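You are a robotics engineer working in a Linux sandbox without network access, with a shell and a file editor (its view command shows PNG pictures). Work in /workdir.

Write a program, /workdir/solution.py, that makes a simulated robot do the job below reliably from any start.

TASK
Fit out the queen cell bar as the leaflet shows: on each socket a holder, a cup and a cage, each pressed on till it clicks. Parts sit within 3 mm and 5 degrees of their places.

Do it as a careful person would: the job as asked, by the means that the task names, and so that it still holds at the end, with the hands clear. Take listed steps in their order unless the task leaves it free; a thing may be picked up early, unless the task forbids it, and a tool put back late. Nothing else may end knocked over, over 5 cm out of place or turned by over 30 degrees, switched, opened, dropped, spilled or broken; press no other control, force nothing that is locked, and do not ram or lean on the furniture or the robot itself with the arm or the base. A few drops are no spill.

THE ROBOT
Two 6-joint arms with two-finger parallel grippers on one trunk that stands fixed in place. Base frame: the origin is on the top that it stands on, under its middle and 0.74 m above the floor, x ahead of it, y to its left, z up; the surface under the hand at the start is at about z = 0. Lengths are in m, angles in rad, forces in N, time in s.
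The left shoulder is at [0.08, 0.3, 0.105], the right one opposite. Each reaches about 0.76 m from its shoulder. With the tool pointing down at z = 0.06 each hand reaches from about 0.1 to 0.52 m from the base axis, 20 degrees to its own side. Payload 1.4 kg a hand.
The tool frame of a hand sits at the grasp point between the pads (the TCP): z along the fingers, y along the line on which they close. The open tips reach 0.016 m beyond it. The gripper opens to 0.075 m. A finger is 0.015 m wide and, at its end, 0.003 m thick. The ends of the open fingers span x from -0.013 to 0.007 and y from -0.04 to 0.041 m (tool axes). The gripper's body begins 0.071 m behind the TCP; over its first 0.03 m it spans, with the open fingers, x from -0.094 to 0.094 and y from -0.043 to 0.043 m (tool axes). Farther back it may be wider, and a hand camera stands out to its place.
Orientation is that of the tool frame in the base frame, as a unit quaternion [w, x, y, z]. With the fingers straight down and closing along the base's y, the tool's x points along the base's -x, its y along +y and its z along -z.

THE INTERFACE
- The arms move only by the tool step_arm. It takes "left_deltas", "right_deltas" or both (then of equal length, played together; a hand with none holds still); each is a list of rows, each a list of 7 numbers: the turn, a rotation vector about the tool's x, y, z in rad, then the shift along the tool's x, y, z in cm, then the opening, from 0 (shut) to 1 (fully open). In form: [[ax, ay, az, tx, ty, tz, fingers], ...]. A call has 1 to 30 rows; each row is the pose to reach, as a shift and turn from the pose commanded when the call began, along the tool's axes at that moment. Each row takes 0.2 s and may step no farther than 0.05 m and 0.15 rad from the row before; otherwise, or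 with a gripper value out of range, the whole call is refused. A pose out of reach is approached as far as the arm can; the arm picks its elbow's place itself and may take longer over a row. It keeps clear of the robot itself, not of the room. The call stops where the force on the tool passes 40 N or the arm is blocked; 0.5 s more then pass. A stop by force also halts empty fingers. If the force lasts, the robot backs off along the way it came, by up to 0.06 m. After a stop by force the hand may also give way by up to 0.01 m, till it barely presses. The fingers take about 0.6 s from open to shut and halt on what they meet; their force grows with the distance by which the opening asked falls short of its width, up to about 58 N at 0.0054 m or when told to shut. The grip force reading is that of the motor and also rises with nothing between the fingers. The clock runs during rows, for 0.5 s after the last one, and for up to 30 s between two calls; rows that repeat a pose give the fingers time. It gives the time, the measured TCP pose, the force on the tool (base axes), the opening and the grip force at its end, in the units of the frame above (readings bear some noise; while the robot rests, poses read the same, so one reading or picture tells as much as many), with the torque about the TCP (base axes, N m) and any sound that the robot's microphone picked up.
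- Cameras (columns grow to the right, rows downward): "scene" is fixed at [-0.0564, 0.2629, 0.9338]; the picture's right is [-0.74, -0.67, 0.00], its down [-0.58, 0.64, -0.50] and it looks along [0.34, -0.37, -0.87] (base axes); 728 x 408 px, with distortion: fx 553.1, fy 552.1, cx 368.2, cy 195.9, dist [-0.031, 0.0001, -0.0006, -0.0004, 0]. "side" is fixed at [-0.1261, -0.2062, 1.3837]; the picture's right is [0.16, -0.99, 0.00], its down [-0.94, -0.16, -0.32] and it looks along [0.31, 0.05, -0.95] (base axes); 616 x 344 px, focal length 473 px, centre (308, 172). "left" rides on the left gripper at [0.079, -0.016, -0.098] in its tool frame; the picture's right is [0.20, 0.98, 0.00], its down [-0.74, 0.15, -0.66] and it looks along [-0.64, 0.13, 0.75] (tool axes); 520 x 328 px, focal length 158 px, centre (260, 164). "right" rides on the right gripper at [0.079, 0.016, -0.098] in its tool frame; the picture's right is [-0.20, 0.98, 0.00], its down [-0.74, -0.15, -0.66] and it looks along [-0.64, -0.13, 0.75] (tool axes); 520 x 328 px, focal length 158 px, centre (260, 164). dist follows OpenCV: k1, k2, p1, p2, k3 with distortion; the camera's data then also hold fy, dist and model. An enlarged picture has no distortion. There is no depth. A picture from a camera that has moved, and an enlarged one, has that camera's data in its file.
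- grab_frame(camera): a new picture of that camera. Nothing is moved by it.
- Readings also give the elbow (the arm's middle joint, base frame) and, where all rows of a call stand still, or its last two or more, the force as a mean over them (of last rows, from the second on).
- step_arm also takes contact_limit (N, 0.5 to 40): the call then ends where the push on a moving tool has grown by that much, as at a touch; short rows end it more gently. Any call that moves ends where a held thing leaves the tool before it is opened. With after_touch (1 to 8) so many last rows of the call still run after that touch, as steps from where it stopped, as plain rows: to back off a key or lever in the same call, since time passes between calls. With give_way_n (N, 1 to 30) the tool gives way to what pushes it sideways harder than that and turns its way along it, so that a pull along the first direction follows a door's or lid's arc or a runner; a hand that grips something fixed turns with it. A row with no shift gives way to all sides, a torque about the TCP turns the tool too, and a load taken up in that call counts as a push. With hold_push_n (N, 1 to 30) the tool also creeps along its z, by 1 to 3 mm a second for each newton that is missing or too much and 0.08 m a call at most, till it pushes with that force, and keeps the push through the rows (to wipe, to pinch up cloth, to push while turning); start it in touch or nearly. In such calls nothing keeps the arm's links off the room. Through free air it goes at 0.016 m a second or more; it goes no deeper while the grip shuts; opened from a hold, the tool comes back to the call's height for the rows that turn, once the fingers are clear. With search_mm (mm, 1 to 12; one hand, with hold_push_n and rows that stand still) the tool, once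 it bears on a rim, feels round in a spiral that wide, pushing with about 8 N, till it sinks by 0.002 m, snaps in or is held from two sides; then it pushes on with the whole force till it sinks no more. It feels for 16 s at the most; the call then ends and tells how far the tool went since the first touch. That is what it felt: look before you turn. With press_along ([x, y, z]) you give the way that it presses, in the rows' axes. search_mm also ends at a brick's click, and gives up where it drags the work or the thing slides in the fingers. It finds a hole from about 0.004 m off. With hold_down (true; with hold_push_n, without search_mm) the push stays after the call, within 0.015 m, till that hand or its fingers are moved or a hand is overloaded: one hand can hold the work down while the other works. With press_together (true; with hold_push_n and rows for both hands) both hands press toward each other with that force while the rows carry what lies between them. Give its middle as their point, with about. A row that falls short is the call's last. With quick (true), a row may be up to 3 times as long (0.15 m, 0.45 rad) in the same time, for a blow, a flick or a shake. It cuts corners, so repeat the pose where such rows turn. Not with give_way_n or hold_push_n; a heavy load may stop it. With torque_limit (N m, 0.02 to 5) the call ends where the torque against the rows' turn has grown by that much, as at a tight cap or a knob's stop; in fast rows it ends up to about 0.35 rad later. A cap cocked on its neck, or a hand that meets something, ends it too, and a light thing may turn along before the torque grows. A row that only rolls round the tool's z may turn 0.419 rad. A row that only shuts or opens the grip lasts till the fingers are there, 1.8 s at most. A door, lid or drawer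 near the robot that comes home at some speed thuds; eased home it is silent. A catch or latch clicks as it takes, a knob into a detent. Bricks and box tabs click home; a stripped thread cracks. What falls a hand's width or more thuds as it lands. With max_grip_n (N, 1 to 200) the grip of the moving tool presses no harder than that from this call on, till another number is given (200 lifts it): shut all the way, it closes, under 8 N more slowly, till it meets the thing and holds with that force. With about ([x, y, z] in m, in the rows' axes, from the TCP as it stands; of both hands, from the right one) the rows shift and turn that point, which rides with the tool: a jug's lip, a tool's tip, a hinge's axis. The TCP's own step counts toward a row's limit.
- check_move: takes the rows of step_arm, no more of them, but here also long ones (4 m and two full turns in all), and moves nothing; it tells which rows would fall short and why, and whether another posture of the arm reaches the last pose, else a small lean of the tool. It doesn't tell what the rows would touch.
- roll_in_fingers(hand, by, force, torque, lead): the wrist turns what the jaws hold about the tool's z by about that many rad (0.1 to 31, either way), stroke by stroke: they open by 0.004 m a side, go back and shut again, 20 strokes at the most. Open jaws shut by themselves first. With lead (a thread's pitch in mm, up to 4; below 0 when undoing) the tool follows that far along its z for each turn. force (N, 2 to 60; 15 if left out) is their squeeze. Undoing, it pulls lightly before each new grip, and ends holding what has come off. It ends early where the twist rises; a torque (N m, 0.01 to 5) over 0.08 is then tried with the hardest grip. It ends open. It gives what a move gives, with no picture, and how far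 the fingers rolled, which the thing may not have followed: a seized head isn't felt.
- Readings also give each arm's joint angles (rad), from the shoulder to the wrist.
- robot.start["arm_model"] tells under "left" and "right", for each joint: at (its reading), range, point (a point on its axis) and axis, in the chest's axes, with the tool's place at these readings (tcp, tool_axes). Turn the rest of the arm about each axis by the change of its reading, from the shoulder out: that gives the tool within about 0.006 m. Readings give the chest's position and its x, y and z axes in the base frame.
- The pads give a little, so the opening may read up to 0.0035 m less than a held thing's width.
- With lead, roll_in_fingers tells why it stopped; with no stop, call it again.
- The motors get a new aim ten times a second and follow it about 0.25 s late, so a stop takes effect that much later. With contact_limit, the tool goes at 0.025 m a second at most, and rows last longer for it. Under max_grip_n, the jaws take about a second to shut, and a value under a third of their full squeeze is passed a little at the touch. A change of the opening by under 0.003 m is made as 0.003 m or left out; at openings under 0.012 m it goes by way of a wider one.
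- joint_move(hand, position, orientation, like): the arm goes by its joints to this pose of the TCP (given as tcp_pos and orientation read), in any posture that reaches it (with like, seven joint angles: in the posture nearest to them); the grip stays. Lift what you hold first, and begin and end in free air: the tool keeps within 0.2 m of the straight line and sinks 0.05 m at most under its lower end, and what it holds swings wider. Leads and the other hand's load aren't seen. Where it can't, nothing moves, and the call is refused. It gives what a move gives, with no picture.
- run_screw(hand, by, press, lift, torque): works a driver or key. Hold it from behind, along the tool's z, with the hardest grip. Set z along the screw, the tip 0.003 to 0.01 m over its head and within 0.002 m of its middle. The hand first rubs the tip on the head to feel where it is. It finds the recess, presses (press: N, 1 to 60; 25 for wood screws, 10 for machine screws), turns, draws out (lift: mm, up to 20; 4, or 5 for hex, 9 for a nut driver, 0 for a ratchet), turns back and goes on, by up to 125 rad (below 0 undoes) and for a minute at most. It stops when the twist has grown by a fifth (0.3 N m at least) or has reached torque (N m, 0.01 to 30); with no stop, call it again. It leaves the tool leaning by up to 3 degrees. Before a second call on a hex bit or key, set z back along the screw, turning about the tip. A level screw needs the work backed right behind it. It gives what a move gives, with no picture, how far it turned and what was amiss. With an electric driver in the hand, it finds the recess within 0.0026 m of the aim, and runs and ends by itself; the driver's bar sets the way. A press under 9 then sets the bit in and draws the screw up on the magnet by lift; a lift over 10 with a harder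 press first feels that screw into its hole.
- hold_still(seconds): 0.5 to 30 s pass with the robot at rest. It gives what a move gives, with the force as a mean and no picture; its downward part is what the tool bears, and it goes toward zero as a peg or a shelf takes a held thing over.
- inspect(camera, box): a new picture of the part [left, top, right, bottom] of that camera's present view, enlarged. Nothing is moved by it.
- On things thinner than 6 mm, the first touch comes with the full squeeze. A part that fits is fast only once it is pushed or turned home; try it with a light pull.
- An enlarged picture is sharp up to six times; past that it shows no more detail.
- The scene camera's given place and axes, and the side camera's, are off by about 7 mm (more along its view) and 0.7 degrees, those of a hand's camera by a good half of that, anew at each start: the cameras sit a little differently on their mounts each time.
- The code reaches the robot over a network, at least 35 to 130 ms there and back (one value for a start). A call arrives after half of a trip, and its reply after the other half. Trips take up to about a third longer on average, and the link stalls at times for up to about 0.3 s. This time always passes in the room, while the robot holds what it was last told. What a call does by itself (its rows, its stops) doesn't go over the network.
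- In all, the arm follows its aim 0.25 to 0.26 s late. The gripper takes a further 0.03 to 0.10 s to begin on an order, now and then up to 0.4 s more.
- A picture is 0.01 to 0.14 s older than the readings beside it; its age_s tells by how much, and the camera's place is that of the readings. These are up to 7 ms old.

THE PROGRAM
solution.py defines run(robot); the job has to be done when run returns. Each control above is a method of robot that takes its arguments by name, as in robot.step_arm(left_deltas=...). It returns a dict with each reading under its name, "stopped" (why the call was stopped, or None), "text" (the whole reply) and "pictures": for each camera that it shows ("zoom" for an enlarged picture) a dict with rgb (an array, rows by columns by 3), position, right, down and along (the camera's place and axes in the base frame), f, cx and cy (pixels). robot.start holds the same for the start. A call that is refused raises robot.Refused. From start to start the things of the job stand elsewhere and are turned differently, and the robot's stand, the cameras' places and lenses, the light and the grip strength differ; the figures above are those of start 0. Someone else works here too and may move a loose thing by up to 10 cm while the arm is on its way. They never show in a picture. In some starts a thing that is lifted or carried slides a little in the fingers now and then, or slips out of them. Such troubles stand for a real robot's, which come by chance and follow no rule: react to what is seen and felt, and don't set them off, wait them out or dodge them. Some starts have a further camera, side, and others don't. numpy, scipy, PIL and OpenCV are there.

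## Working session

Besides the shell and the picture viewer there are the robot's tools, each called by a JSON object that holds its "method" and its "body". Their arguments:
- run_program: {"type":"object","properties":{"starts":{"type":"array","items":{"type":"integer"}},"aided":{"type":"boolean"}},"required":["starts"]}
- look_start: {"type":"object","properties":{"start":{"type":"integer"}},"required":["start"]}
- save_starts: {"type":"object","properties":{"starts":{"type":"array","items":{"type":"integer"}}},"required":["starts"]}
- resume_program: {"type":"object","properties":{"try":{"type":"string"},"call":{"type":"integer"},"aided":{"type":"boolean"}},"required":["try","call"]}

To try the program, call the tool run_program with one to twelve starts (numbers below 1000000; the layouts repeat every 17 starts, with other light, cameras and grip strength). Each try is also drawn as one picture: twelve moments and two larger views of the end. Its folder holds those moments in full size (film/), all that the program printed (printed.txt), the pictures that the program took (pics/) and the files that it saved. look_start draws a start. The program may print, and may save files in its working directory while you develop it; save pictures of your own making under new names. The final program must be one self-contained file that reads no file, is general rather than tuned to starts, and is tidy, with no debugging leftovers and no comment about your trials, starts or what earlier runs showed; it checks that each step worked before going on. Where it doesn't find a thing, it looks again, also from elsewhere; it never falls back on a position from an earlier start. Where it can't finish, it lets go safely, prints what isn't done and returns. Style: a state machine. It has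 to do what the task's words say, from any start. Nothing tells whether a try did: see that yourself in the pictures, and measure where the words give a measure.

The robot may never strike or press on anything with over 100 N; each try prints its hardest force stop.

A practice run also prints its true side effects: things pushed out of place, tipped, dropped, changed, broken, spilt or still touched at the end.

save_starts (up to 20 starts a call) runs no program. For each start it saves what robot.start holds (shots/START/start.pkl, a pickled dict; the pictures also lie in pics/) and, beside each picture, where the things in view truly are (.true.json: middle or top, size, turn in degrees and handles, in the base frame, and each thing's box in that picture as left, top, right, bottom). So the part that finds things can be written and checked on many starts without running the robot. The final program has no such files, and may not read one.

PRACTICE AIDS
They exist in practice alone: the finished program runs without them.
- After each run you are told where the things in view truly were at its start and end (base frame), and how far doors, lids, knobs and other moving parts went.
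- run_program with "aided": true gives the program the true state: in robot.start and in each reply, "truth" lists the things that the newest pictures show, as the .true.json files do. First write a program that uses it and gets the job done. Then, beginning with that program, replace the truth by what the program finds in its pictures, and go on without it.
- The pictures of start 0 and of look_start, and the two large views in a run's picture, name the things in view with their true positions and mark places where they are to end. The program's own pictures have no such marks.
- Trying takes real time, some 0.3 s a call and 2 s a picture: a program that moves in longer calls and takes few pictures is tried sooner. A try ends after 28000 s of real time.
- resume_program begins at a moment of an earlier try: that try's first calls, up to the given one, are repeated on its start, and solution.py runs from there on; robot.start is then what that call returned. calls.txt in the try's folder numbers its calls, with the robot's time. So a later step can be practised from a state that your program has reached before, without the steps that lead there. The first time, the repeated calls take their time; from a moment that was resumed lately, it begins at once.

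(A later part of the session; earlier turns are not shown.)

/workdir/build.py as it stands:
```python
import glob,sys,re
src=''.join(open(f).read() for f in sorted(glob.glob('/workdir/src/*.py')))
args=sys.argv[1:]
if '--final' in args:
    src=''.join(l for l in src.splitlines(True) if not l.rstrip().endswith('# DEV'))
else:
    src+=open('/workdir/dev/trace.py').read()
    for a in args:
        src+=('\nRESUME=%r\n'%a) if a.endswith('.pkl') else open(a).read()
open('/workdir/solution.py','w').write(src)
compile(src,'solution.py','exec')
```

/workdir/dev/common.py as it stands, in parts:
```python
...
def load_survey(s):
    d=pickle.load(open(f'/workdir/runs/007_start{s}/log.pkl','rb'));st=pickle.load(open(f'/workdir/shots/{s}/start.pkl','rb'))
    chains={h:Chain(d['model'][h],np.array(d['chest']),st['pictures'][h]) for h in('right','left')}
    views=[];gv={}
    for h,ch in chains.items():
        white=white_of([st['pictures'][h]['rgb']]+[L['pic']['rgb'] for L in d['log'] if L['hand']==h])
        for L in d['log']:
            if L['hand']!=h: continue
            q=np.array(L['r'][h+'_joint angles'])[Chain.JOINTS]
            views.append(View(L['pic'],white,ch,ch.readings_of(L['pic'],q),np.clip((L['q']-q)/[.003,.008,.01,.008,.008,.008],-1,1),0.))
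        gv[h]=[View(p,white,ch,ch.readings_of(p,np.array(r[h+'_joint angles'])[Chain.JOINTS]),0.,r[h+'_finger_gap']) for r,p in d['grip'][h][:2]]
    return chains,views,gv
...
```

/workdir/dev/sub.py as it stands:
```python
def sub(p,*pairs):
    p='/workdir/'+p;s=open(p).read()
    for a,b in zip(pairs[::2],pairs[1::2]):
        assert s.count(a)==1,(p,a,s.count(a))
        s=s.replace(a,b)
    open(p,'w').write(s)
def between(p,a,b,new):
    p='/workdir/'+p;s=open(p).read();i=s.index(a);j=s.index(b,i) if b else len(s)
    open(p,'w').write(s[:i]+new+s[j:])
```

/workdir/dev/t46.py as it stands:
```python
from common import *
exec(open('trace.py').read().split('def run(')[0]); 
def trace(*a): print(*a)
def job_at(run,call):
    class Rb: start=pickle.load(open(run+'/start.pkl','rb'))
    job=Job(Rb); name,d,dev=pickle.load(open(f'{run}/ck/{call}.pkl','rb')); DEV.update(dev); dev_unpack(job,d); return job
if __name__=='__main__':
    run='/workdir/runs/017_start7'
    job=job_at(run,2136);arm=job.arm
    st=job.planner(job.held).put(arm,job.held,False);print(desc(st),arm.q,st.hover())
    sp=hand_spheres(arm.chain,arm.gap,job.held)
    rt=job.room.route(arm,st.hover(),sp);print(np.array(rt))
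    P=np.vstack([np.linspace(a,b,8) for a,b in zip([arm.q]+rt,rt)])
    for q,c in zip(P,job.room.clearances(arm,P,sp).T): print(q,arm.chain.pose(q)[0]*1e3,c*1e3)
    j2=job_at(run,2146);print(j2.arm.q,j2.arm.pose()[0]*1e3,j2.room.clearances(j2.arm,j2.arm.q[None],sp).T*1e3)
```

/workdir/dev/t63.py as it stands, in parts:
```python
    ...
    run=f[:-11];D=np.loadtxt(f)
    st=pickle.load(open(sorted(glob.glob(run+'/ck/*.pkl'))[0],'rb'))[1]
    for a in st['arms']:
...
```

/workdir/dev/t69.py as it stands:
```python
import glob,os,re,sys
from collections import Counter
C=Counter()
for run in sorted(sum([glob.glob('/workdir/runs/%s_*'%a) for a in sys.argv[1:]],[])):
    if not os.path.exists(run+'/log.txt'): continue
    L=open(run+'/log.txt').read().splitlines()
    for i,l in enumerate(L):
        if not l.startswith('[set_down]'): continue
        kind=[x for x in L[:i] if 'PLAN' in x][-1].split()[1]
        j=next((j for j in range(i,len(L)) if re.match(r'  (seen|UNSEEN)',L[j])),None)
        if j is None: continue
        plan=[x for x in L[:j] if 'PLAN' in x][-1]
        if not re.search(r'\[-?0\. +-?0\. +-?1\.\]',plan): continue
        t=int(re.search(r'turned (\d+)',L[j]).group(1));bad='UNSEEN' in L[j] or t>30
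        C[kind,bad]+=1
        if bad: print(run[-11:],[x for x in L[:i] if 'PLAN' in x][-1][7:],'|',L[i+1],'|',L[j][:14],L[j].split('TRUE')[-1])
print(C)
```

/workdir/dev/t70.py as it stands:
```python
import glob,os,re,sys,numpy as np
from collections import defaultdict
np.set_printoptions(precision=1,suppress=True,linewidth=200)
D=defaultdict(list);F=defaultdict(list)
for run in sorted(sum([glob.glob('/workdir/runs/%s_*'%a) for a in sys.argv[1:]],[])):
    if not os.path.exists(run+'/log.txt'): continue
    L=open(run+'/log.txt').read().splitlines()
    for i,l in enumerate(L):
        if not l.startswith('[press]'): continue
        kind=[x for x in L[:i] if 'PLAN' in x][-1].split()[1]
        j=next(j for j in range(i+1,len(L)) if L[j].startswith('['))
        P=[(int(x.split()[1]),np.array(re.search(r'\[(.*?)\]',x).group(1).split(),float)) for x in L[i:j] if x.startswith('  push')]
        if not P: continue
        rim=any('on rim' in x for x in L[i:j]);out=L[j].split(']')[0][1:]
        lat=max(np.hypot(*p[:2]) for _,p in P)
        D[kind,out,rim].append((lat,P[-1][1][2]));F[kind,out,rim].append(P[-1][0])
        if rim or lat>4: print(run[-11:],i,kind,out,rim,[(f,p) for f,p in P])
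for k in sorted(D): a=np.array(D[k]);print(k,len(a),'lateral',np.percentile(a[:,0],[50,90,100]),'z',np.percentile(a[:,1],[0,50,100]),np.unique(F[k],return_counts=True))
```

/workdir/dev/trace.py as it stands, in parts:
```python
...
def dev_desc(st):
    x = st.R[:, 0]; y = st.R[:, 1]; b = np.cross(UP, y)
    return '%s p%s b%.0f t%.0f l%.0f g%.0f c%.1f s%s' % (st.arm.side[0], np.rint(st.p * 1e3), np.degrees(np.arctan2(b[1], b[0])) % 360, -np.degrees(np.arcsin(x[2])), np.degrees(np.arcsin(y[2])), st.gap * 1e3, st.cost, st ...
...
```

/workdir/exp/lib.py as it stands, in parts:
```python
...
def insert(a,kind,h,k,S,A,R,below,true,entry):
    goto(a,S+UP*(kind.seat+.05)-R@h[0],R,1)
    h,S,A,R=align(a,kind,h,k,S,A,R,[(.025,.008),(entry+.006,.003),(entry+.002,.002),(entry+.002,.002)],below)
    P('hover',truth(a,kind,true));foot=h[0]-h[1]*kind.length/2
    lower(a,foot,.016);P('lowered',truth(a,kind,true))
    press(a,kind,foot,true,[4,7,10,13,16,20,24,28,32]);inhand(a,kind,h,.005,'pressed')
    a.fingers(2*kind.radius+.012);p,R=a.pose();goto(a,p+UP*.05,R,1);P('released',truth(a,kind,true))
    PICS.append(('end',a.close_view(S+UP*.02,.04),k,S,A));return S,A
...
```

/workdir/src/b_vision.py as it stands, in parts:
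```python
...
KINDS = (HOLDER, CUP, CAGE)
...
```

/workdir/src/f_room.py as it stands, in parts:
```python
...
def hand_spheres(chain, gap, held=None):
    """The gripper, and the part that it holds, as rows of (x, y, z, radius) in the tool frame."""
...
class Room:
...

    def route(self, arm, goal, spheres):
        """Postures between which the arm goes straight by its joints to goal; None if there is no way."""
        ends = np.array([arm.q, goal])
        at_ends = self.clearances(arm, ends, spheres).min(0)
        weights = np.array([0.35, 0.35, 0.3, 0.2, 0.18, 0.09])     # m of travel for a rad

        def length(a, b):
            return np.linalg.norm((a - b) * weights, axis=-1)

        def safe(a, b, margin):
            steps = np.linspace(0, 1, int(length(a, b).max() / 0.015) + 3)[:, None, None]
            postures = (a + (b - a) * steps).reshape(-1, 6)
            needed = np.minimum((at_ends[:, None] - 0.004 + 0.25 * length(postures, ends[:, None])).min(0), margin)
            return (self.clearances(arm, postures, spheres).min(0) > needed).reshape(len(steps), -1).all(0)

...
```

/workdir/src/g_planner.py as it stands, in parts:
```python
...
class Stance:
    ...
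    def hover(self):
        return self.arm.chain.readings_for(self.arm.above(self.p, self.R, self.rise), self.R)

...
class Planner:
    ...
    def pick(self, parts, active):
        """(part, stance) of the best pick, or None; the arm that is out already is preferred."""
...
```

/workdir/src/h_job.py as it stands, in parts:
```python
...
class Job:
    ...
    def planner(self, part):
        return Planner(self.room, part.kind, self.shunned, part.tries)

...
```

```bash
cd /workdir; python3 - <<'E'
import re,glob
for f in sorted(glob.glob('runs/034_*/log.txt')):
    print(f, open(f).read().splitlines()[-1][:260])
E
cd dev; python3 t69.py 034 | tail -25; python3 t70.py 034 | tail -25
```

```text
runs/034_start17/log.txt END [3 3 3 3 3] {'survey': 1, 'choose': 57, 'approach': 40, 'grasp': 33, 'carry': 37, 'align': 21, 'press': 19, 'release': 15, 'withdraw': 6, 'set_down': 15, 'finish': 1} calls 2898 real 1512
runs/034_start20/log.txt END [3 3 3 3 3] {'survey': 1, 'choose': 83, 'approach': 54, 'grasp': 39, 'carry': 47, 'align': 20, 'press': 19, 'release': 15, 'set_down': 24, 'search': 1, 'withdraw': 5, 'finish': 1} calls 3854 real 1793
runs/034_start24/log.txt END [3 3 3 3 3] {'survey': 1, 'choose': 41, 'approach': 34, 'grasp': 31, 'carry': 35, 'align': 19, 'press': 19, 'release': 15, 'set_down': 16, 'withdraw': 4, 'finish': 1} calls 2733 real 1373
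runs/034_start25/log.txt END [3 3 3 3 3] {'survey': 1, 'choose': 57, 'approach': 39, 'grasp': 32, 'carry': 41, 'align': 23, 'press': 21, 'release': 15, 'set_down': 17, 'withdraw': 8, 'finish': 1} calls 3049 real 1651
runs/034_start26/log.txt END [3 3 3 3 3] {'survey': 1, 'choose': 52, 'approach': 38, 'grasp': 31, 'carry': 37, 'align': 21, 'press': 20, 'release': 15, 'set_down': 16, 'withdraw': 6, 'search': 1, 'finish': 1} calls 2948 real 1528
runs/034_start28/log.txt END [3 3 3 3 3] {'survey': 1, 'choose': 92, 'approach': 37, 'grasp': 33, 'carry': 38, 'align': 20, 'press': 17, 'release': 15, 'set_down': 18, 'withdraw': 5, 'finish': 1} calls 3045 real 1585
runs/034_start29/log.txt END [3 3 3 3 3] {'survey': 1, 'choose': 53, 'approach': 43, 'grasp': 39, 'carry': 49, 'align': 26, 'set_down': 23, 'press': 23, 'release': 15, 'withdraw': 10, 'finish': 1} calls 3679 real 1796
runs/034_start30/log.txt END [3 3 3 3 3] {'survey': 1, 'choose': 72, 'approach': 52, 'grasp': 39, 'carry': 46, 'align': 20, 'press': 18, 'release': 15, 'set_down': 20, 'withdraw': 5, 'recover': 2, 'finish': 1} calls 3403 real 1742
034_start25 cup [ 0.42 -0.   14.22] [ 0.7  -0.   -0.71] l p[312.  86.  19.] b225 t-38 l0 g24 c3.5 sNone |   touch [ 0.   -2.53 -5.51 -8.49 -8.55 -8.86] [1.2, -0.2, 5.0] |   seen #96 [30 -est [-3.41  2.32  2.38] tilt 180
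034_start29 cup [ 1.28  0.   13.59] [ 0.71  0.   -0.7 ] r p[258. -65.  18.] b150 t-38 l0 g24 c3.5 sNone |   touch [ 0.   -3.18 -4.91 -7.01 -6.78] [0.2, -0.9, 5.7] |   seen #155 [2 -est [-0.9  -3.14  0.82] tilt 180
Counter({('cage', False): 42, ('cup', False): 40, ('holder', False): 8, ('cup', True): 2})
034_start20 560 cage withdraw False [(10, array([-0.3, -1.2,  0. ])), (15, array([ 0. , -1.3,  0. ])), (20, array([-0.3, -1.8, -0.5])), (25, array([-1.9, -4. , -3.3]))]
034_start20 1018 cage release False [(10, array([ 4.4, -0.8, -1.1])), (15, array([ 4.3, -0.7, -2.8]))]
('cage', 'release', False) 40 lateral [1.2 2.  4.5] z [-2.9 -1.1  0. ] (array([15, 20]), array([14, 26]))
('cage', 'withdraw', False) 36 lateral [2.6 3.6 4.5] z [-6.6 -4.  -2.6] (array([25]), array([36]))
('cup', 'release', False) 40 lateral [1.2 1.9 3.9] z [-4.4 -0.8  1. ] (array([15, 20]), array([28, 12]))
('holder', 'release', False) 40 lateral [1.  2.1 3.9] z [-3.8 -0.1  1.1] (array([10, 15, 20]), array([ 2, 31,  7]))
```

```bash
cd /workdir; cat > dev/t72.py <<'E'
import re,glob,numpy as np
np.set_printoptions(precision=2,suppress=True)
rows=[]
for f in sorted(glob.glob('runs/03[34]_*/log.txt')):
    L=open(f).read().splitlines();st=None;seq=[]
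    for l in L:
        if l.startswith('['):
            if st=='align' and seq: rows.append((f,seq))
            st=l[1:l.index(']')];seq=[]
        elif l.startswith('  site') and st=='align':
            a=re.findall(r'\[([^\]]*)\]',l);seq.append([np.array(a[0].split(),float),np.array(a[1].split(),float)])
        elif l.startswith('  >align') and seq and 'TRUE' in l:
            a=re.findall(r'\[([^\]]*)\]',l);seq[-1]+= [np.array(a[1].split(),float),np.array(a[-1].split(),float)]
for k in range(7):
    T=np.array([s[k][1] for f,s in rows if len(s)>k])
    E=np.array([s[k][2]-s[k][3] for f,s in rows if len(s)>k and len(s[k])>2]) if k else np.zeros((1,3))
    print(k,len(T),'rot rms',np.sqrt((T**2).mean(0)),'max',np.abs(T).max(0),'err rms',np.sqrt((E**2).mean(0)))
T=np.array([s[-1][1] for f,s in rows if len(s[-1])>2]);E=np.array([s[-1][2]-s[-1][3] for f,s in rows if len(s[-1])>2])
print(np.corrcoef(np.c_[T,E].T)[:3,3:])
for lo,hi in((0,.5),(.5,1),(1,1.5),(1.5,2.5),(2.5,9)):
    m=(np.abs(T[:,1])>=lo)&(np.abs(T[:,1])<hi);print(lo,hi,m.sum(),np.sqrt((E[m]**2).mean(0)))
E
python3 dev/t72.py; sed -n 1,403p src/b_vision.py
```

```text
0 331 rot rms [0.28 0.52 0.25] max [0.86 1.68 0.75] err rms [0. 0. 0.]
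1 331 rot rms [0.37 0.75 0.31] max [1.74 4.31 1.05] err rms [1.19 0.55 1.1 ]
2 331 rot rms [0.41 0.77 0.33] max [2.66 3.17 0.99] err rms [1.16 0.58 1.13]
3 138 rot rms [0.38 1.03 0.29] max [1.1  3.36 0.77] err rms [1.28 0.71 1.49]
4 81 rot rms [0.38 1.36 0.33] max [1.1  5.23 0.73] err rms [1.19 0.68 1.73]
5 45 rot rms [0.4  1.82 0.32] max [0.98 7.64 0.61] err rms [1.2  0.68 2.22]
6 40 rot rms [0.41 2.06 0.35] max [1.13 8.05 0.61] err rms [1.22 0.94 2.14]
[[ 0.03 -0.06  0.03]
 [-0.    0.05  0.07]
 [ 0.16 -0.09 -0.23]]
0 0.5 197 [1.2  0.54 0.75]
0.5 1 88 [1.08 0.57 1.02]
1 1.5 20 [1.26 0.91 1.32]
1.5 2.5 18 [0.97 0.47 0.71]
2.5 9 8 [1.39 1.41 4.09]


# ---------------------------------------------------------------- pictures

class View:
    """A white-balanced picture of a hand camera, with the state of the arm that took it."""

    def __init__(self, picture, white, chain, q, lag, gap):
        self.pixels, self.white = picture["rgb"], white
        self.f, self.centre = float(picture["f"]), np.array([picture["cx"], picture["cy"]]) - 0.5
        self.size = np.array(self.pixels.shape[1::-1])
        self.chain, self.q, self.lag, self.gap = chain, q, lag, gap
        self.layers = {}
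        self.update()

    def update(self):
        self.tcp, self.tool = self.chain.pose(self.q, self.lag)
        place, axes = self.chain.mount()
        self.place, self.axes = self.tcp + self.tool @ place, self.tool @ axes

    def around(self, point, margin=0.055):
        """The part of this view that lies within margin (m) of a point."""
        uv, depth = self.project(point)
        pad = 1.3 * margin * self.f / depth
        low = np.clip(uv - pad, 0, self.size - 8).astype(int)
        high = np.clip(uv + pad, low + 8, self.size).astype(int)
        part = copy.copy(self)
        part.pixels, part.layers = self.pixels[low[1]:high[1], low[0]:high[0]], {}
        part.centre, part.size = self.centre - low, high - low
        return part

    def project(self, points):
        local = (points - self.place) @ self.axes
        depth = np.maximum(local[..., 2], 1e-4)
        return local[..., :2] / depth[..., None] * self.f + self.centre, depth

    def rays(self, uv):
        xy = (np.asarray(uv, float) - self.centre) / self.f
        return np.concatenate([xy, np.ones_like(xy[..., :1])], -1) @ self.axes.T

    def on_plane(self, uv, z):
        ray = self.rays(uv)
        return self.place + ray * ((z - self.place[2]) / np.minimum(ray[..., 2:], -1e-6))

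    def inside(self, uv, margin=2):
        return np.all((uv > margin) & (uv < self.size - 1 - margin), axis=-1)

    def hidden_by_hand(self, points, margin=0.0007):
        """Which points the gripper covers, or has just beside them in the picture."""
        eye, local = self.tool.T @ (self.place - self.tcp), (points - self.tcp) @ self.tool
        rays = unit(local - eye)
        reach = (np.arange(0.007 + margin - 1e-5, -0.05, -0.0015) - eye[0]) / np.minimum(rays[:, :1], -1e-3)
        return in_fingers(eye + rays[:, None] * reach[..., None], self.gap, margin).any(1)

    def layer(self, name):
        if name not in self.layers:
            if name == "rgb":
                image = cv2.GaussianBlur(self.pixels.astype(np.float32), (0, 0), 0.8) / self.white
            else:
                image = LAYERS[name](self.layer("rgb"))
            self.layers[name] = image.astype(np.float32)
        return self.layers[name]

    def sample(self, image, uv, outside=0):
        uv = uv.astype(np.float32)
        flat = uv.reshape(len(uv), -1, 2)
        values = cv2.remap(image, flat[..., 0], flat[..., 1], cv2.INTER_LINEAR, borderValue=outside)
        return values.reshape(uv.shape[:-1] + image.shape[2:])


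def chroma(rgb):
    """Log red/green and log blue/green: what colour is left once the light is taken out."""
    logs = np.log(rgb + 1.0)
    return logs[..., 0] - logs[..., 1], logs[..., 2] - logs[..., 1]


def ramp(value, zero, one):
    return np.clip((value - zero) / (one - zero), 0, 1)


def is_table(rgb):
    return ramp(chroma(rgb)[0], -0.05, -0.11)


def is_cup(rgb):
    u, v = chroma(rgb)
    return ramp(u, 0.19, 0.29) * ramp(u + 0.9 * v, 0.07, 0.13)


def is_cage(rgb):
    u, v = chroma(rgb)
    return ramp(v, -0.28, -0.38) * ramp(u, -0.06, -0.02)


def is_cream(rgb):
    u, v = chroma(rgb)
    return (ramp(u, -0.07, -0.02) * ramp(u, 0.17, 0.12) * ramp(v, -0.38, -0.3)
            * np.maximum(ramp(v, -0.03, -0.07) * ramp(rgb[..., 1], 95, 125), ramp(rgb[..., 1], 225, 245)))


def is_wood(rgb):
    u, v = chroma(rgb)
    return ramp(u, 0.08, 0.14) * ramp(v, -0.36, -0.3) * ramp(rgb[..., 1], 200, 170) * (1 - is_cup(rgb))


def not_grey(rgb):
    u, v = chroma(rgb)
    return 80 * ramp(np.hypot(u, v), 0.03, 0.2) + 0.7 * np.clip(rgb[..., 1], 60, 190)


def strokes(rgb):
    """The way that edges run, whichever side of them is the brighter."""
    logs = cv2.GaussianBlur(np.log(rgb + 20), (0, 0), 1.0)
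    doubled = ((cv2.Sobel(logs, -1, 1, 0) + 1j * cv2.Sobel(logs, -1, 0, 1)) ** 2).sum(-1)
    return np.dstack([doubled.real, doubled.imag]) / (np.abs(doubled)[..., None] + 0.01)


LAYERS = {
    "table": is_table, "cup": is_cup, "cage": is_cage, "holder": is_cream, "wood": is_wood,
    "red": lambda rgb: 0.6 * (rgb[..., 0] - rgb[..., 1]) + 120 * chroma(rgb)[0],
    "cream": lambda rgb: 1.2 * rgb[..., 0] - 0.5 * rgb[..., 2],
    "rim": lambda rgb: (1.2 * rgb[..., 0] - 0.5 * rgb[..., 2]) * (0.3 + 0.7 * ramp(chroma(rgb)[0], 0.05, 0.2)),
    "orange": lambda rgb: rgb[..., 0] - rgb[..., 2],
    "bright": lambda rgb: 0.6 * rgb[..., 0] + 0.4 * rgb[..., 1],
    "dark grey": lambda rgb: -not_grey(rgb), "strokes": strokes,
}


# ---------------------------------------------------------------- shapes
# A shape's edges(eye) gives, in its own frame, points on the edges that are seen from eye,
# the direction of the edge at each, and the way across it in which the shape's layer falls.

class Round:
    """A thing that is round about its axis, which points upward when it is fitted (mm).

    seat is the height of its middle over the table when it is fitted. rings are the edges that show
    within its outline when an end faces up: (end, height, radius, 1 if brighter inside, whole or near half).
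    """

    def __init__(self, name, layer, contrast, profile, bore, seat, rings=()):
        self.name, self.layer, self.contrast, self.rings = name, layer, contrast, rings
        self.profile = np.array(profile) / 1000      # (height over the middle, radius)
        self.bore, self.seat = bore / 1000, seat / 1000
        self.length, self.radius = np.ptp(self.profile[:, 0]), self.profile[:, 1].max()

    def lowest(self, axis):
        """How far the part reaches below its middle."""
        rise = axis[..., 2:]
        return (np.sqrt(np.maximum(1 - rise ** 2, 0)) * self.profile[:, 1] - rise * self.profile[:, 0]).max(-1)

    def in_outline(self, local, eye):
        """Which lines of sight through these points (own frame) meet the part."""
        ray = local - eye
        flat = np.maximum((ray[:, :2] ** 2).sum(1), 1e-12)
        rise = np.where(np.abs(ray[:, 2]) < 1e-9, 1e-9, ray[:, 2])
        nearest = -(ray[:, :2] @ eye[:2]) / flat
        hit = np.zeros(len(local), bool)
        for (h0, r0), (h1, r1) in zip(self.profile, self.profile[1:]):
            ends = (h0 - eye[2]) / rise, (h1 - eye[2]) / rise
            for t in (np.clip(nearest, np.minimum(*ends), np.maximum(*ends)), *ends):
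                p = eye + ray * t[:, None]
                hit |= np.hypot(p[:, 0], p[:, 1]) < np.interp(p[:, 2], [h0, h1], [r0, r1])
        return hit

    def edges(self, eye, up):
        ring = heading(np.arange(0, 2 * np.pi, np.pi / 28))
        around = np.cross(UP, ring)
        rows = []
        for height, radius in self.profile:
            rim = ring * radius + UP * height
            across = unit(np.cross(around, rim - eye))
            rows += [np.hstack([rim, around, across]), np.hstack([rim, around, -across])]
        bearing, distance = np.arctan2(eye[1], eye[0]), np.hypot(eye[0], eye[1])
        for (h0, r0), (h1, r1) in zip(self.profile, self.profile[1:]):
            if r0 == r1 and distance > r0:
                heights = np.linspace(h0 + 0.0008, h1 - 0.0008, int(np.sqrt((h1 - h0) * 12000)))
                for sign in (1, -1):
                    out = heading(bearing + sign * np.arccos(r0 / distance))
                    rows.append([np.r_[out * r0 + UP * h, UP, out] for h in heights])
        rows = np.vstack(rows)
        rows = rows[~self.in_outline(rows[:, :3] + rows[:, 6:] * 0.00008, eye)
                    & self.in_outline(rows[:, :3] - rows[:, 6:] * 0.0003, eye)]
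        rings = [row for row in self.rings if row[0] * up[2] > 0.8 and row[0] * eye[2] > 0.3 * distance]
        if len(rings) > 1 and self is CUP:     # an upright cup's rim shows better than its glossy side
            rows = rows[:0]
        for _, height, radius, sign, whole in rings:
            rim = np.hstack([(ring * radius + UP * height) / 1000, around, ring * sign])
            rows = np.vstack([rows, rim[whole | (ring @ eye > 0.3 * distance)]])
        return rows


class Kind(Round):
    """A kind of part, and how it is handled (mm, degrees, N).

    attitudes: the tilts at which it can rest on the table, each with a factor for its likelihood.
    tips: height of the fingertips over the table when it stands, and when it lies.
    offsets: how far from its middle a lying one may be taken; drops: how much lower a standing one.
    least_tilt, most_lean: limits of the tool's tilt, and of its own lean, when it is stood up.
    entry: how far over its seat it meets what it goes onto.
    """

    def __init__(self, *shape, attitudes, tips, offsets, least_tilt, most_lean, entry, squeeze, drops=(0,)):
        super().__init__(*shape)
        self.attitudes = [(np.radians(tilt), favour) for tilt, favour in attitudes.items()]
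        self.tips, self.offsets, self.drops, self.entry = (np.divide(mm, 1000) for mm in (tips, offsets, drops, entry))
        self.least_tilt, self.most_lean, self.squeeze = np.radians(least_tilt), np.radians(most_lean), squeeze


STUD = Round("stud", "bright", 25, [(-3.75, 8.15), (2.9, 8.15), (3.75, 7.4)], 0.0, 30.25)
HOLDER = Kind("holder", "cream", 30, [(-8, 11.75), (2.8, 11.75), (2.801, 9.2), (7, 9.2), (8, 8.3)], 6.1, 35.0,
              [(1, 8, 6.5, -1, True), (1, 7.3, 9.0, 1, False), (1, 2.8, 9.2, -1, False), (1, 2.8, 11.75, 1, False),
               (-1, -8, 8.8, -1, True), (-1, -8, 11.75, 1, False)],
              attitudes={0: 1.4, 180: 1.1, 90: 1.0, 122: 1.0},
              tips=(2.2, 3.0), offsets=(2,), least_tilt=-38, most_lean=15, entry=7.0, squeeze=50)
CUP = Kind("cup", "red", 40, [(-7.2, 4.85), (-6.2, 5.9), (7.2, 5.9)], 4.5, 45.0,
           [(1, 7.2, 4.6, -1, True), (1, 7.2, 5.9, 1, True), (-1, -7.2, 4.85, 1, False)],
           attitudes={0: 1.08, 180: 1.06, 90: 1.0},
           tips=(7.5, 0.7), offsets=(2,), least_tilt=-38, most_lean=15, entry=5.2, squeeze=40)
CAGE = Kind("cage", "orange", 50, [(-33, 11.45), (31.5, 11.45), (33, 9.5)], 9.7, 70.8,
            attitudes={0: 1.0, 90: 1.0},
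            tips=(48.0, 4.5), offsets=(8, 22, -22), drops=(0, 35), least_tilt=-52, most_lean=5, entry=5.2, squeeze=50)
KINDS = (HOLDER, CUP, CAGE)


class Bar:
    """The pale wood that shows between the dark socket plates.

    Its frame has x along the bar and its origin on the wood under the given socket.
    """

    name, layer, contrast = "bar", "bright", 55
    PITCH, HALF_LENGTH, HALF_WIDTH, PLATE = 0.056, 0.168, 0.0118, 0.015
    TOP, PLATE_HEIGHT = 0.024, 0.0024
    CRADLE = np.array([0.2, 0.03])       # half its length and width
    SOCKETS = (np.arange(5) - 2) * PITCH

    def __init__(self, socket=2):
        self.origin = self.SOCKETS[socket]

    def edges(self, eye, up):
        rows, width = [], np.linspace(-0.01, 0.01, 12)
        for sign in (-1, 1):
            for x in self.SOCKETS + sign * self.PLATE - self.origin:
                z = self.PLATE_HEIGHT if (x - eye[0]) * sign > 0 else 0.0
                rows += [(x, y, z, 0, 1, 0, -sign, 0, 0) for y in width]
            for gap in (np.arange(6) - 2.5) * self.PITCH - self.origin:
                rows += [(gap + x, sign * self.HALF_WIDTH, 0, 1, 0, 0, 0, sign, 0) for x in width]
            rows += [(sign * self.HALF_LENGTH - self.origin, y, 0, 0, 1, 0, sign, 0, 0) for y in width]
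        return np.array(rows, float)


class Fingers:
    """The outer outline of the fingers at one opening (tool frame)."""

    name, layer, contrast = "fingers", "dark grey", 40

    def __init__(self, gap):
        self.gap = gap

    def edges(self, eye, up):
        rows = []
        for sign in (-1, 1):
            for z in np.arange(0.014, -0.028, -0.0015):
                flare = 0.17 if z > -0.0103 else 0.4
                rows.append((0.0065, sign * (self.gap / 2 + finger_thickness(z)), z, 0, sign * flare, -1, 0, sign, 0))
            rows += [(0.0065, sign * (self.gap / 2 + y), 0.0162, 0, 1, 0, 0, 0, 1)
                     for y in np.linspace(0.0008, 0.002, 8)]
        return np.array(rows, float)


# ---------------------------------------------------------------- fitting a shape to its edges

def visible_edges(view, shape, centre, axes, blockers=()):
    """Edge points that show in a view: in the room, in the picture, and their normals there."""
    rows = shape.edges(axes.T @ (view.place - centre), axes[2])
    points, along, across = centre + rows[:, :3] @ axes.T, rows[:, 3:6] @ axes.T, rows[:, 6:] @ axes.T
    uv, depth = view.project(points)
    keep = view.inside(uv) & (depth > 0.02)
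    if keep.any() and not isinstance(shape, Fingers):
        keep[keep] = ~view.hidden_by_hand(points[keep])
    for part in blockers:
        frame, sight = frame_of(part.axis), points - view.place
        near = np.linalg.norm(np.cross(unit(sight), part.centre - view.place), axis=1) < part.kind.length + 0.005
        for shift in (-0.0008, 0.0008) if (keep & near).any() else ():
            keep &= ~part.kind.in_outline((points + across * shift - part.centre) @ frame,
                                          (view.place - part.centre) @ frame)
    points, along, across, uv = points[keep], along[keep], across[keep], uv[keep]
    normals = unit(view.project(points + along * 1e-4)[0] - uv)[:, ::-1] * [1, -1]
    normals *= np.sign(((view.project(points + across * 1e-4)[0] - uv) * normals).sum(1))[:, None]
    return points, uv, normals


def edge_image(view, shape, axes, scale):
    """The layer that a shape's edges show in; a cage's mesh is filled in."""
    if shape is not CAGE:
        return view.layer("rim" if shape is CUP and is_standing(axes[:, 2]) else shape.layer)
    size = 2 * int(0.0019 * scale + 0.5) + 1
    key = ("filled", size)
    if key not in view.layers:
        disc = cv2.getStructuringElement(cv2.MORPH_ELLIPSE, (size, size))
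        view.layers[key] = cv2.morphologyEx(view.layer(shape.layer), cv2.MORPH_CLOSE, disc)
    return view.layers[key]


def best_match(view, shape, poses, reach, blockers=(), frame=np.eye(3)):
    """Try each pose at every shift within reach (m, along the axes of frame).

    Gives (score, centre, axes) of the one with the most contrast across its edges.
    """
    reach = np.broadcast_to(reach, 3)
    scale = view.f / view.project(poses[0][0])[1]
    step = max(0.0005, 1.2 / scale, reach.max() / 10)
    counts = np.rint(reach / step).astype(int)
    grid = np.mgrid[tuple(slice(-n, n + 1) for n in counts)].reshape(3, -1).T
    shifts = grid * step @ frame.T
    seen = np.ascontiguousarray((shifts @ view.axes).T, np.float32)
    cost = 0.05 * ((grid / np.maximum(counts, 1)) ** 2).sum(1)
    image = cv2.GaussianBlur(edge_image(view, shape, poses[0][1], scale), (0, 0), 0.3 * step * scale) / shape.contrast
    best = (-1.0, *poses[0])
    for centre, axes in poses:
        points, _, normals = visible_edges(view, shape, centre, axes, blockers)
        if len(points) < 12:
            continue
        few = np.linspace(0, len(points) - 1, min(len(points), 90)).astype(int)
        x, y, z = ((points[few] - view.place) @ view.axes).T.astype(np.float32)[..., None] + seen[:, None]
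        zoom = view.f / np.maximum(z, 0.01)
        u, v = x * zoom + float(view.centre[0]), y * zoom + float(view.centre[1])
        du, dv = (normals[few] * max(scale * step, 1.5)).T.astype(np.float32)[..., None]
        inner, outer = (cv2.remap(image, u + k * du, v + k * dv, cv2.INTER_LINEAR, borderValue=np.nan) for k in (-1, 1))
        scores = np.nansum(np.tanh(inner - outer), 0) / (len(few) + 7) - cost
        k = scores.argmax()
        if scores[k] > best[0]:
            best = (float(scores[k]), centre + shifts[k], axes)
    return best


def edge_offsets(view, image, uv, normals, reach):
    """How far along each normal the image falls most steeply, and by how much it falls there."""
    steps = np.arange(-np.ceil(reach) - 4, np.ceil(reach) + 4.1, 0.5)
    lines = uv[:, None] + normals[:, None] * steps[None, :, None]
    sideways = normals[:, None, ::-1] * [1, -1]
    profiles = sum(view.sample(image, np.clip(lines + sideways * k, 0, view.size - 1)) for k in (-1, 0, 1)) / 3
    fall = -ndimage.gaussian_filter1d(profiles, 1.6, axis=1, order=1, mode="nearest") * 8
    peaks = (fall[:, 1:-1] >= fall[:, :-2]) & (fall[:, 1:-1] > fall[:, 2:]) & (np.abs(steps[1:-1]) <= reach)
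    merit = np.where(peaks, np.sqrt(np.maximum(fall[:, 1:-1], 0)) * np.exp(-(steps[1:-1] / reach) ** 2), 0)
    k, i = merit.argmax(1) + 1, np.arange(len(uv))
    a, b, c = fall[i, k - 1], fall[i, k], fall[i, k + 1]
    fraction = np.clip(0.5 * (a - c) / np.minimum(a - 2 * b + c, -1e-6), -1, 1)
    return steps[k] + 0.5 * fraction, np.where(merit.max(1) > 0, b, 0)


def belief(shift, turn, frame=np.eye(3)):
    """Information matrix of a pose from its spreads along and about a frame's axes."""
    info = np.zeros((6, 6))
    info[:3, :3] = frame @ np.diag(np.broadcast_to(shift, 3) ** -2.0) @ frame.T
    info[3:, 3:] = frame @ np.diag(np.broadcast_to(turn, 3) ** -2.0) @ frame.T
    return info


class Fit:
    """A pose refined on the edges in one or more views.

    support is the share of the visible edge points that lie on an edge in the picture.
    """

    def __init__(self, views, shape, centre, axes, info, blockers=(), expected=None, reach=0.0015):
        expected = centre if expected is None else expected
        self.views, self.shape, self.centre, self.axes = views, shape, centre, axes
        self.support, self.count, self.info = 0.0, 0, info
        for span in (reach, 0.7 * reach, 0.0008, 0.0006, 0.0005):
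            terms = [term for term in (self.measure(view, span, blockers) for view in views) if term]
            if not terms:
                self.support = 0.0
                return
            J, miss, weight, tolerance = (np.concatenate(column) for column in zip(*terms))
            moved = np.r_[self.centre - expected, rotvec(self.axes @ axes.T)]
            step = np.zeros(6)
            for loose in (3.0, 1.5, 1.0, 1.0):
                w = weight / (1 + ((miss - J @ step) / (loose * tolerance)) ** 2) ** 2
                self.info = info + (J.T * w) @ J
                step = np.linalg.solve(self.info, (J.T * w) @ miss - info @ moved)
            self.centre, self.axes = self.centre + step[:3], rot(step[3:]) @ self.axes
        self.count = len(miss)
        self.support = float(np.mean((weight > 0) & (np.abs(miss - J @ step) < tolerance)))

    @property
    def axis(self):
        return self.axes[:, 2]

    def measure(self, view, span, blockers):
        points, uv, normals = visible_edges(view, self.shape, self.centre, self.axes, blockers)
        if len(points) < 10:
            return None
        depth = view.project(points)[1]
        scale = view.f / np.median(depth)
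        image = edge_image(view, self.shape, self.axes, scale)
        miss, fall = edge_offsets(view, image, uv, normals, max(2.0, span * scale))
        slant = (normals * (uv - view.centre)).sum(1) / view.f
        by_shift = np.column_stack([normals, -slant]) @ view.axes.T * (view.f / depth)[:, None]
        J = np.hstack([by_shift, np.cross(points - self.centre, by_shift)])
        noise = np.hypot(0.4, 0.00008 * scale)
        weight = (fall > 7) * ramp(fall, 0, 25) * min(1.0, 30 / len(points)) / noise ** 2
        return J, miss, weight, np.full(len(miss), 2.2 * noise)
```

```bash
cd /workdir; cp -r src src_bak6; python3 - <<'E'
import sys; sys.path.insert(0,'dev')
from sub import sub
sub('src/f_room.py','''            postures = (a + (b - a) * steps).reshape(-1, 6)
''','''            late = 0.08 / np.maximum(np.abs(b - a).max(-1, keepdims=True), 0.32)     # the wrist trails the other joints
            postures = (a + (b - a) * np.clip(steps * (1 + late) - late * [0, 0, 0, 1, 1, 1], 0, 1)).reshape(-1, 6)
''')
E
python3 build.py; cat dev/common.py | head -30; cat > dev/t73.py <<'E'
from t46 import *
import glob,inspect,textwrap,time,sys
src=open('/workdir/src_bak6/f_room.py').read()
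old=src[src.index('    def route('):]
ns=dict(globals());exec(textwrap.dedent(old),ns);old_route=ns['route']
def trace(*a):pass
tot=Counter()
for run in sys.argv[1:]:
    run='/workdir/runs/'+run
    for ck in sorted(int(os.path.basename(f)[:-4]) for f in glob.glob(run+'/ck/*.pkl'))[::2]:
        job=job_at(run,ck)
        if job.room.filled.min()==3: continue
        parts=[p for p in job.room.loose if p.kind is KINDS[job.room.filled.min()]]
        if not parts: continue
        for a in job.arms: a.clear_of_body=lambda *k:True
        ch=job.planner(parts[0]).pick(parts,job.arm)
        if not ch: continue
        st=ch[1];arm=st.arm;sp=hand_spheres(arm.chain,st.gap)
        for goal in (st.hover(),arm.home):
            a=old_route(job.room,arm,goal,sp);b=job.room.route(arm,goal,sp)
            tot[(a and len(a),b and len(b))]+=1
            if not b: print(run,ck,dev_desc(st),a and len(a))
            arm.q=goal
    print(run,tot,flush=True)
E
cd dev; nproc; for r in 034_start30 034_start20 034_start28 033_start11; do timeout 560 python3 t73.py $r > /tmp/t73_$r.txt 2>&1 & done; wait; cat /tmp/t73_*.txt
```

```text
import sys,pickle,time,glob,json; sys.path.insert(0,'/workdir')
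from mont import mont
from truth import things
for _f in sorted(glob.glob('/workdir/src/*.py')): exec(compile(open(_f).read(),_f,'exec'))
np.set_printoptions(precision=2,suppress=True,linewidth=200)
def load_survey(s):
    d=pickle.load(open(f'/workdir/runs/007_start{s}/log.pkl','rb'));st=pickle.load(open(f'/workdir/shots/{s}/start.pkl','rb'))
    chains={h:Chain(d['model'][h],np.array(d['chest']),st['pictures'][h]) for h in('right','left')}
    views=[];gv={}
    for h,ch in chains.items():
        white=white_of([st['pictures'][h]['rgb']]+[L['pic']['rgb'] for L in d['log'] if L['hand']==h])
        for L in d['log']:
            if L['hand']!=h: continue
            q=np.array(L['r'][h+'_joint angles'])[Chain.JOINTS]
            views.append(View(L['pic'],white,ch,ch.readings_of(L['pic'],q),np.clip((L['q']-q)/[.003,.008,.01,.008,.008,.008],-1,1),0.))
        gv[h]=[View(p,white,ch,ch.readings_of(p,np.array(r[h+'_joint angles'])[Chain.JOINTS]),0.,r[h+'_finger_gap']) for r,p in d['grip'][h][:2]]
    return chains,views,gv
def draw(view,items,scale=1,crop=None):
    im=np.clip(view.layer('rgb'),0,255).astype(np.uint8)[:,:,::-1]
    im=cv2.resize(im,None,fx=scale,fy=scale,interpolation=cv2.INTER_CUBIC);U=[]
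    for it in items:
        _,uv,n=visible_edges(view,*it);U.append(uv)
        for u in uv: cv2.circle(im,tuple(int(round(x)) for x in (u+.5)*scale-.5),0 if scale<2 else 1,(255,0,255),-1)
    if crop:
        c=((view.project(items[0][1])[0]+.5)*scale).astype(int);im=np.pad(im,((crop,crop),(crop,crop),(0,0)));c=np.clip(c,0,np.array(im.shape[1::-1])-2*crop)
        im=im[c[1]:c[1]+2*crop,c[0]:c[0]+2*crop]
    return np.ascontiguousarray(im)
exec(open('/workdir/exp/base.py').read())
def bgr(v): return np.ascontiguousarray(np.clip(v.layer('rgb'),0,255).astype(np.uint8)[:,:,::-1])
def sheet(run,sel=None,cols=3,scale=1,out='/workdir/v/a.png'):
2
/workdir/runs/033_start11 Counter({(1, 1): 42, (3, 3): 40, (3, 1): 2})
/workdir/runs/034_start20 Counter({(1, 1): 63, (3, 3): 11, (1, 3): 7, (3, 1): 1})
/workdir/runs/034_start28 Counter({(3, 3): 46, (1, 1): 41, (1, 3): 3, (3, 1): 2})
/workdir/runs/034_start30 Counter({(1, 1): 42, (3, 3): 21, (1, 3): 6, (3, 1): 3})
```

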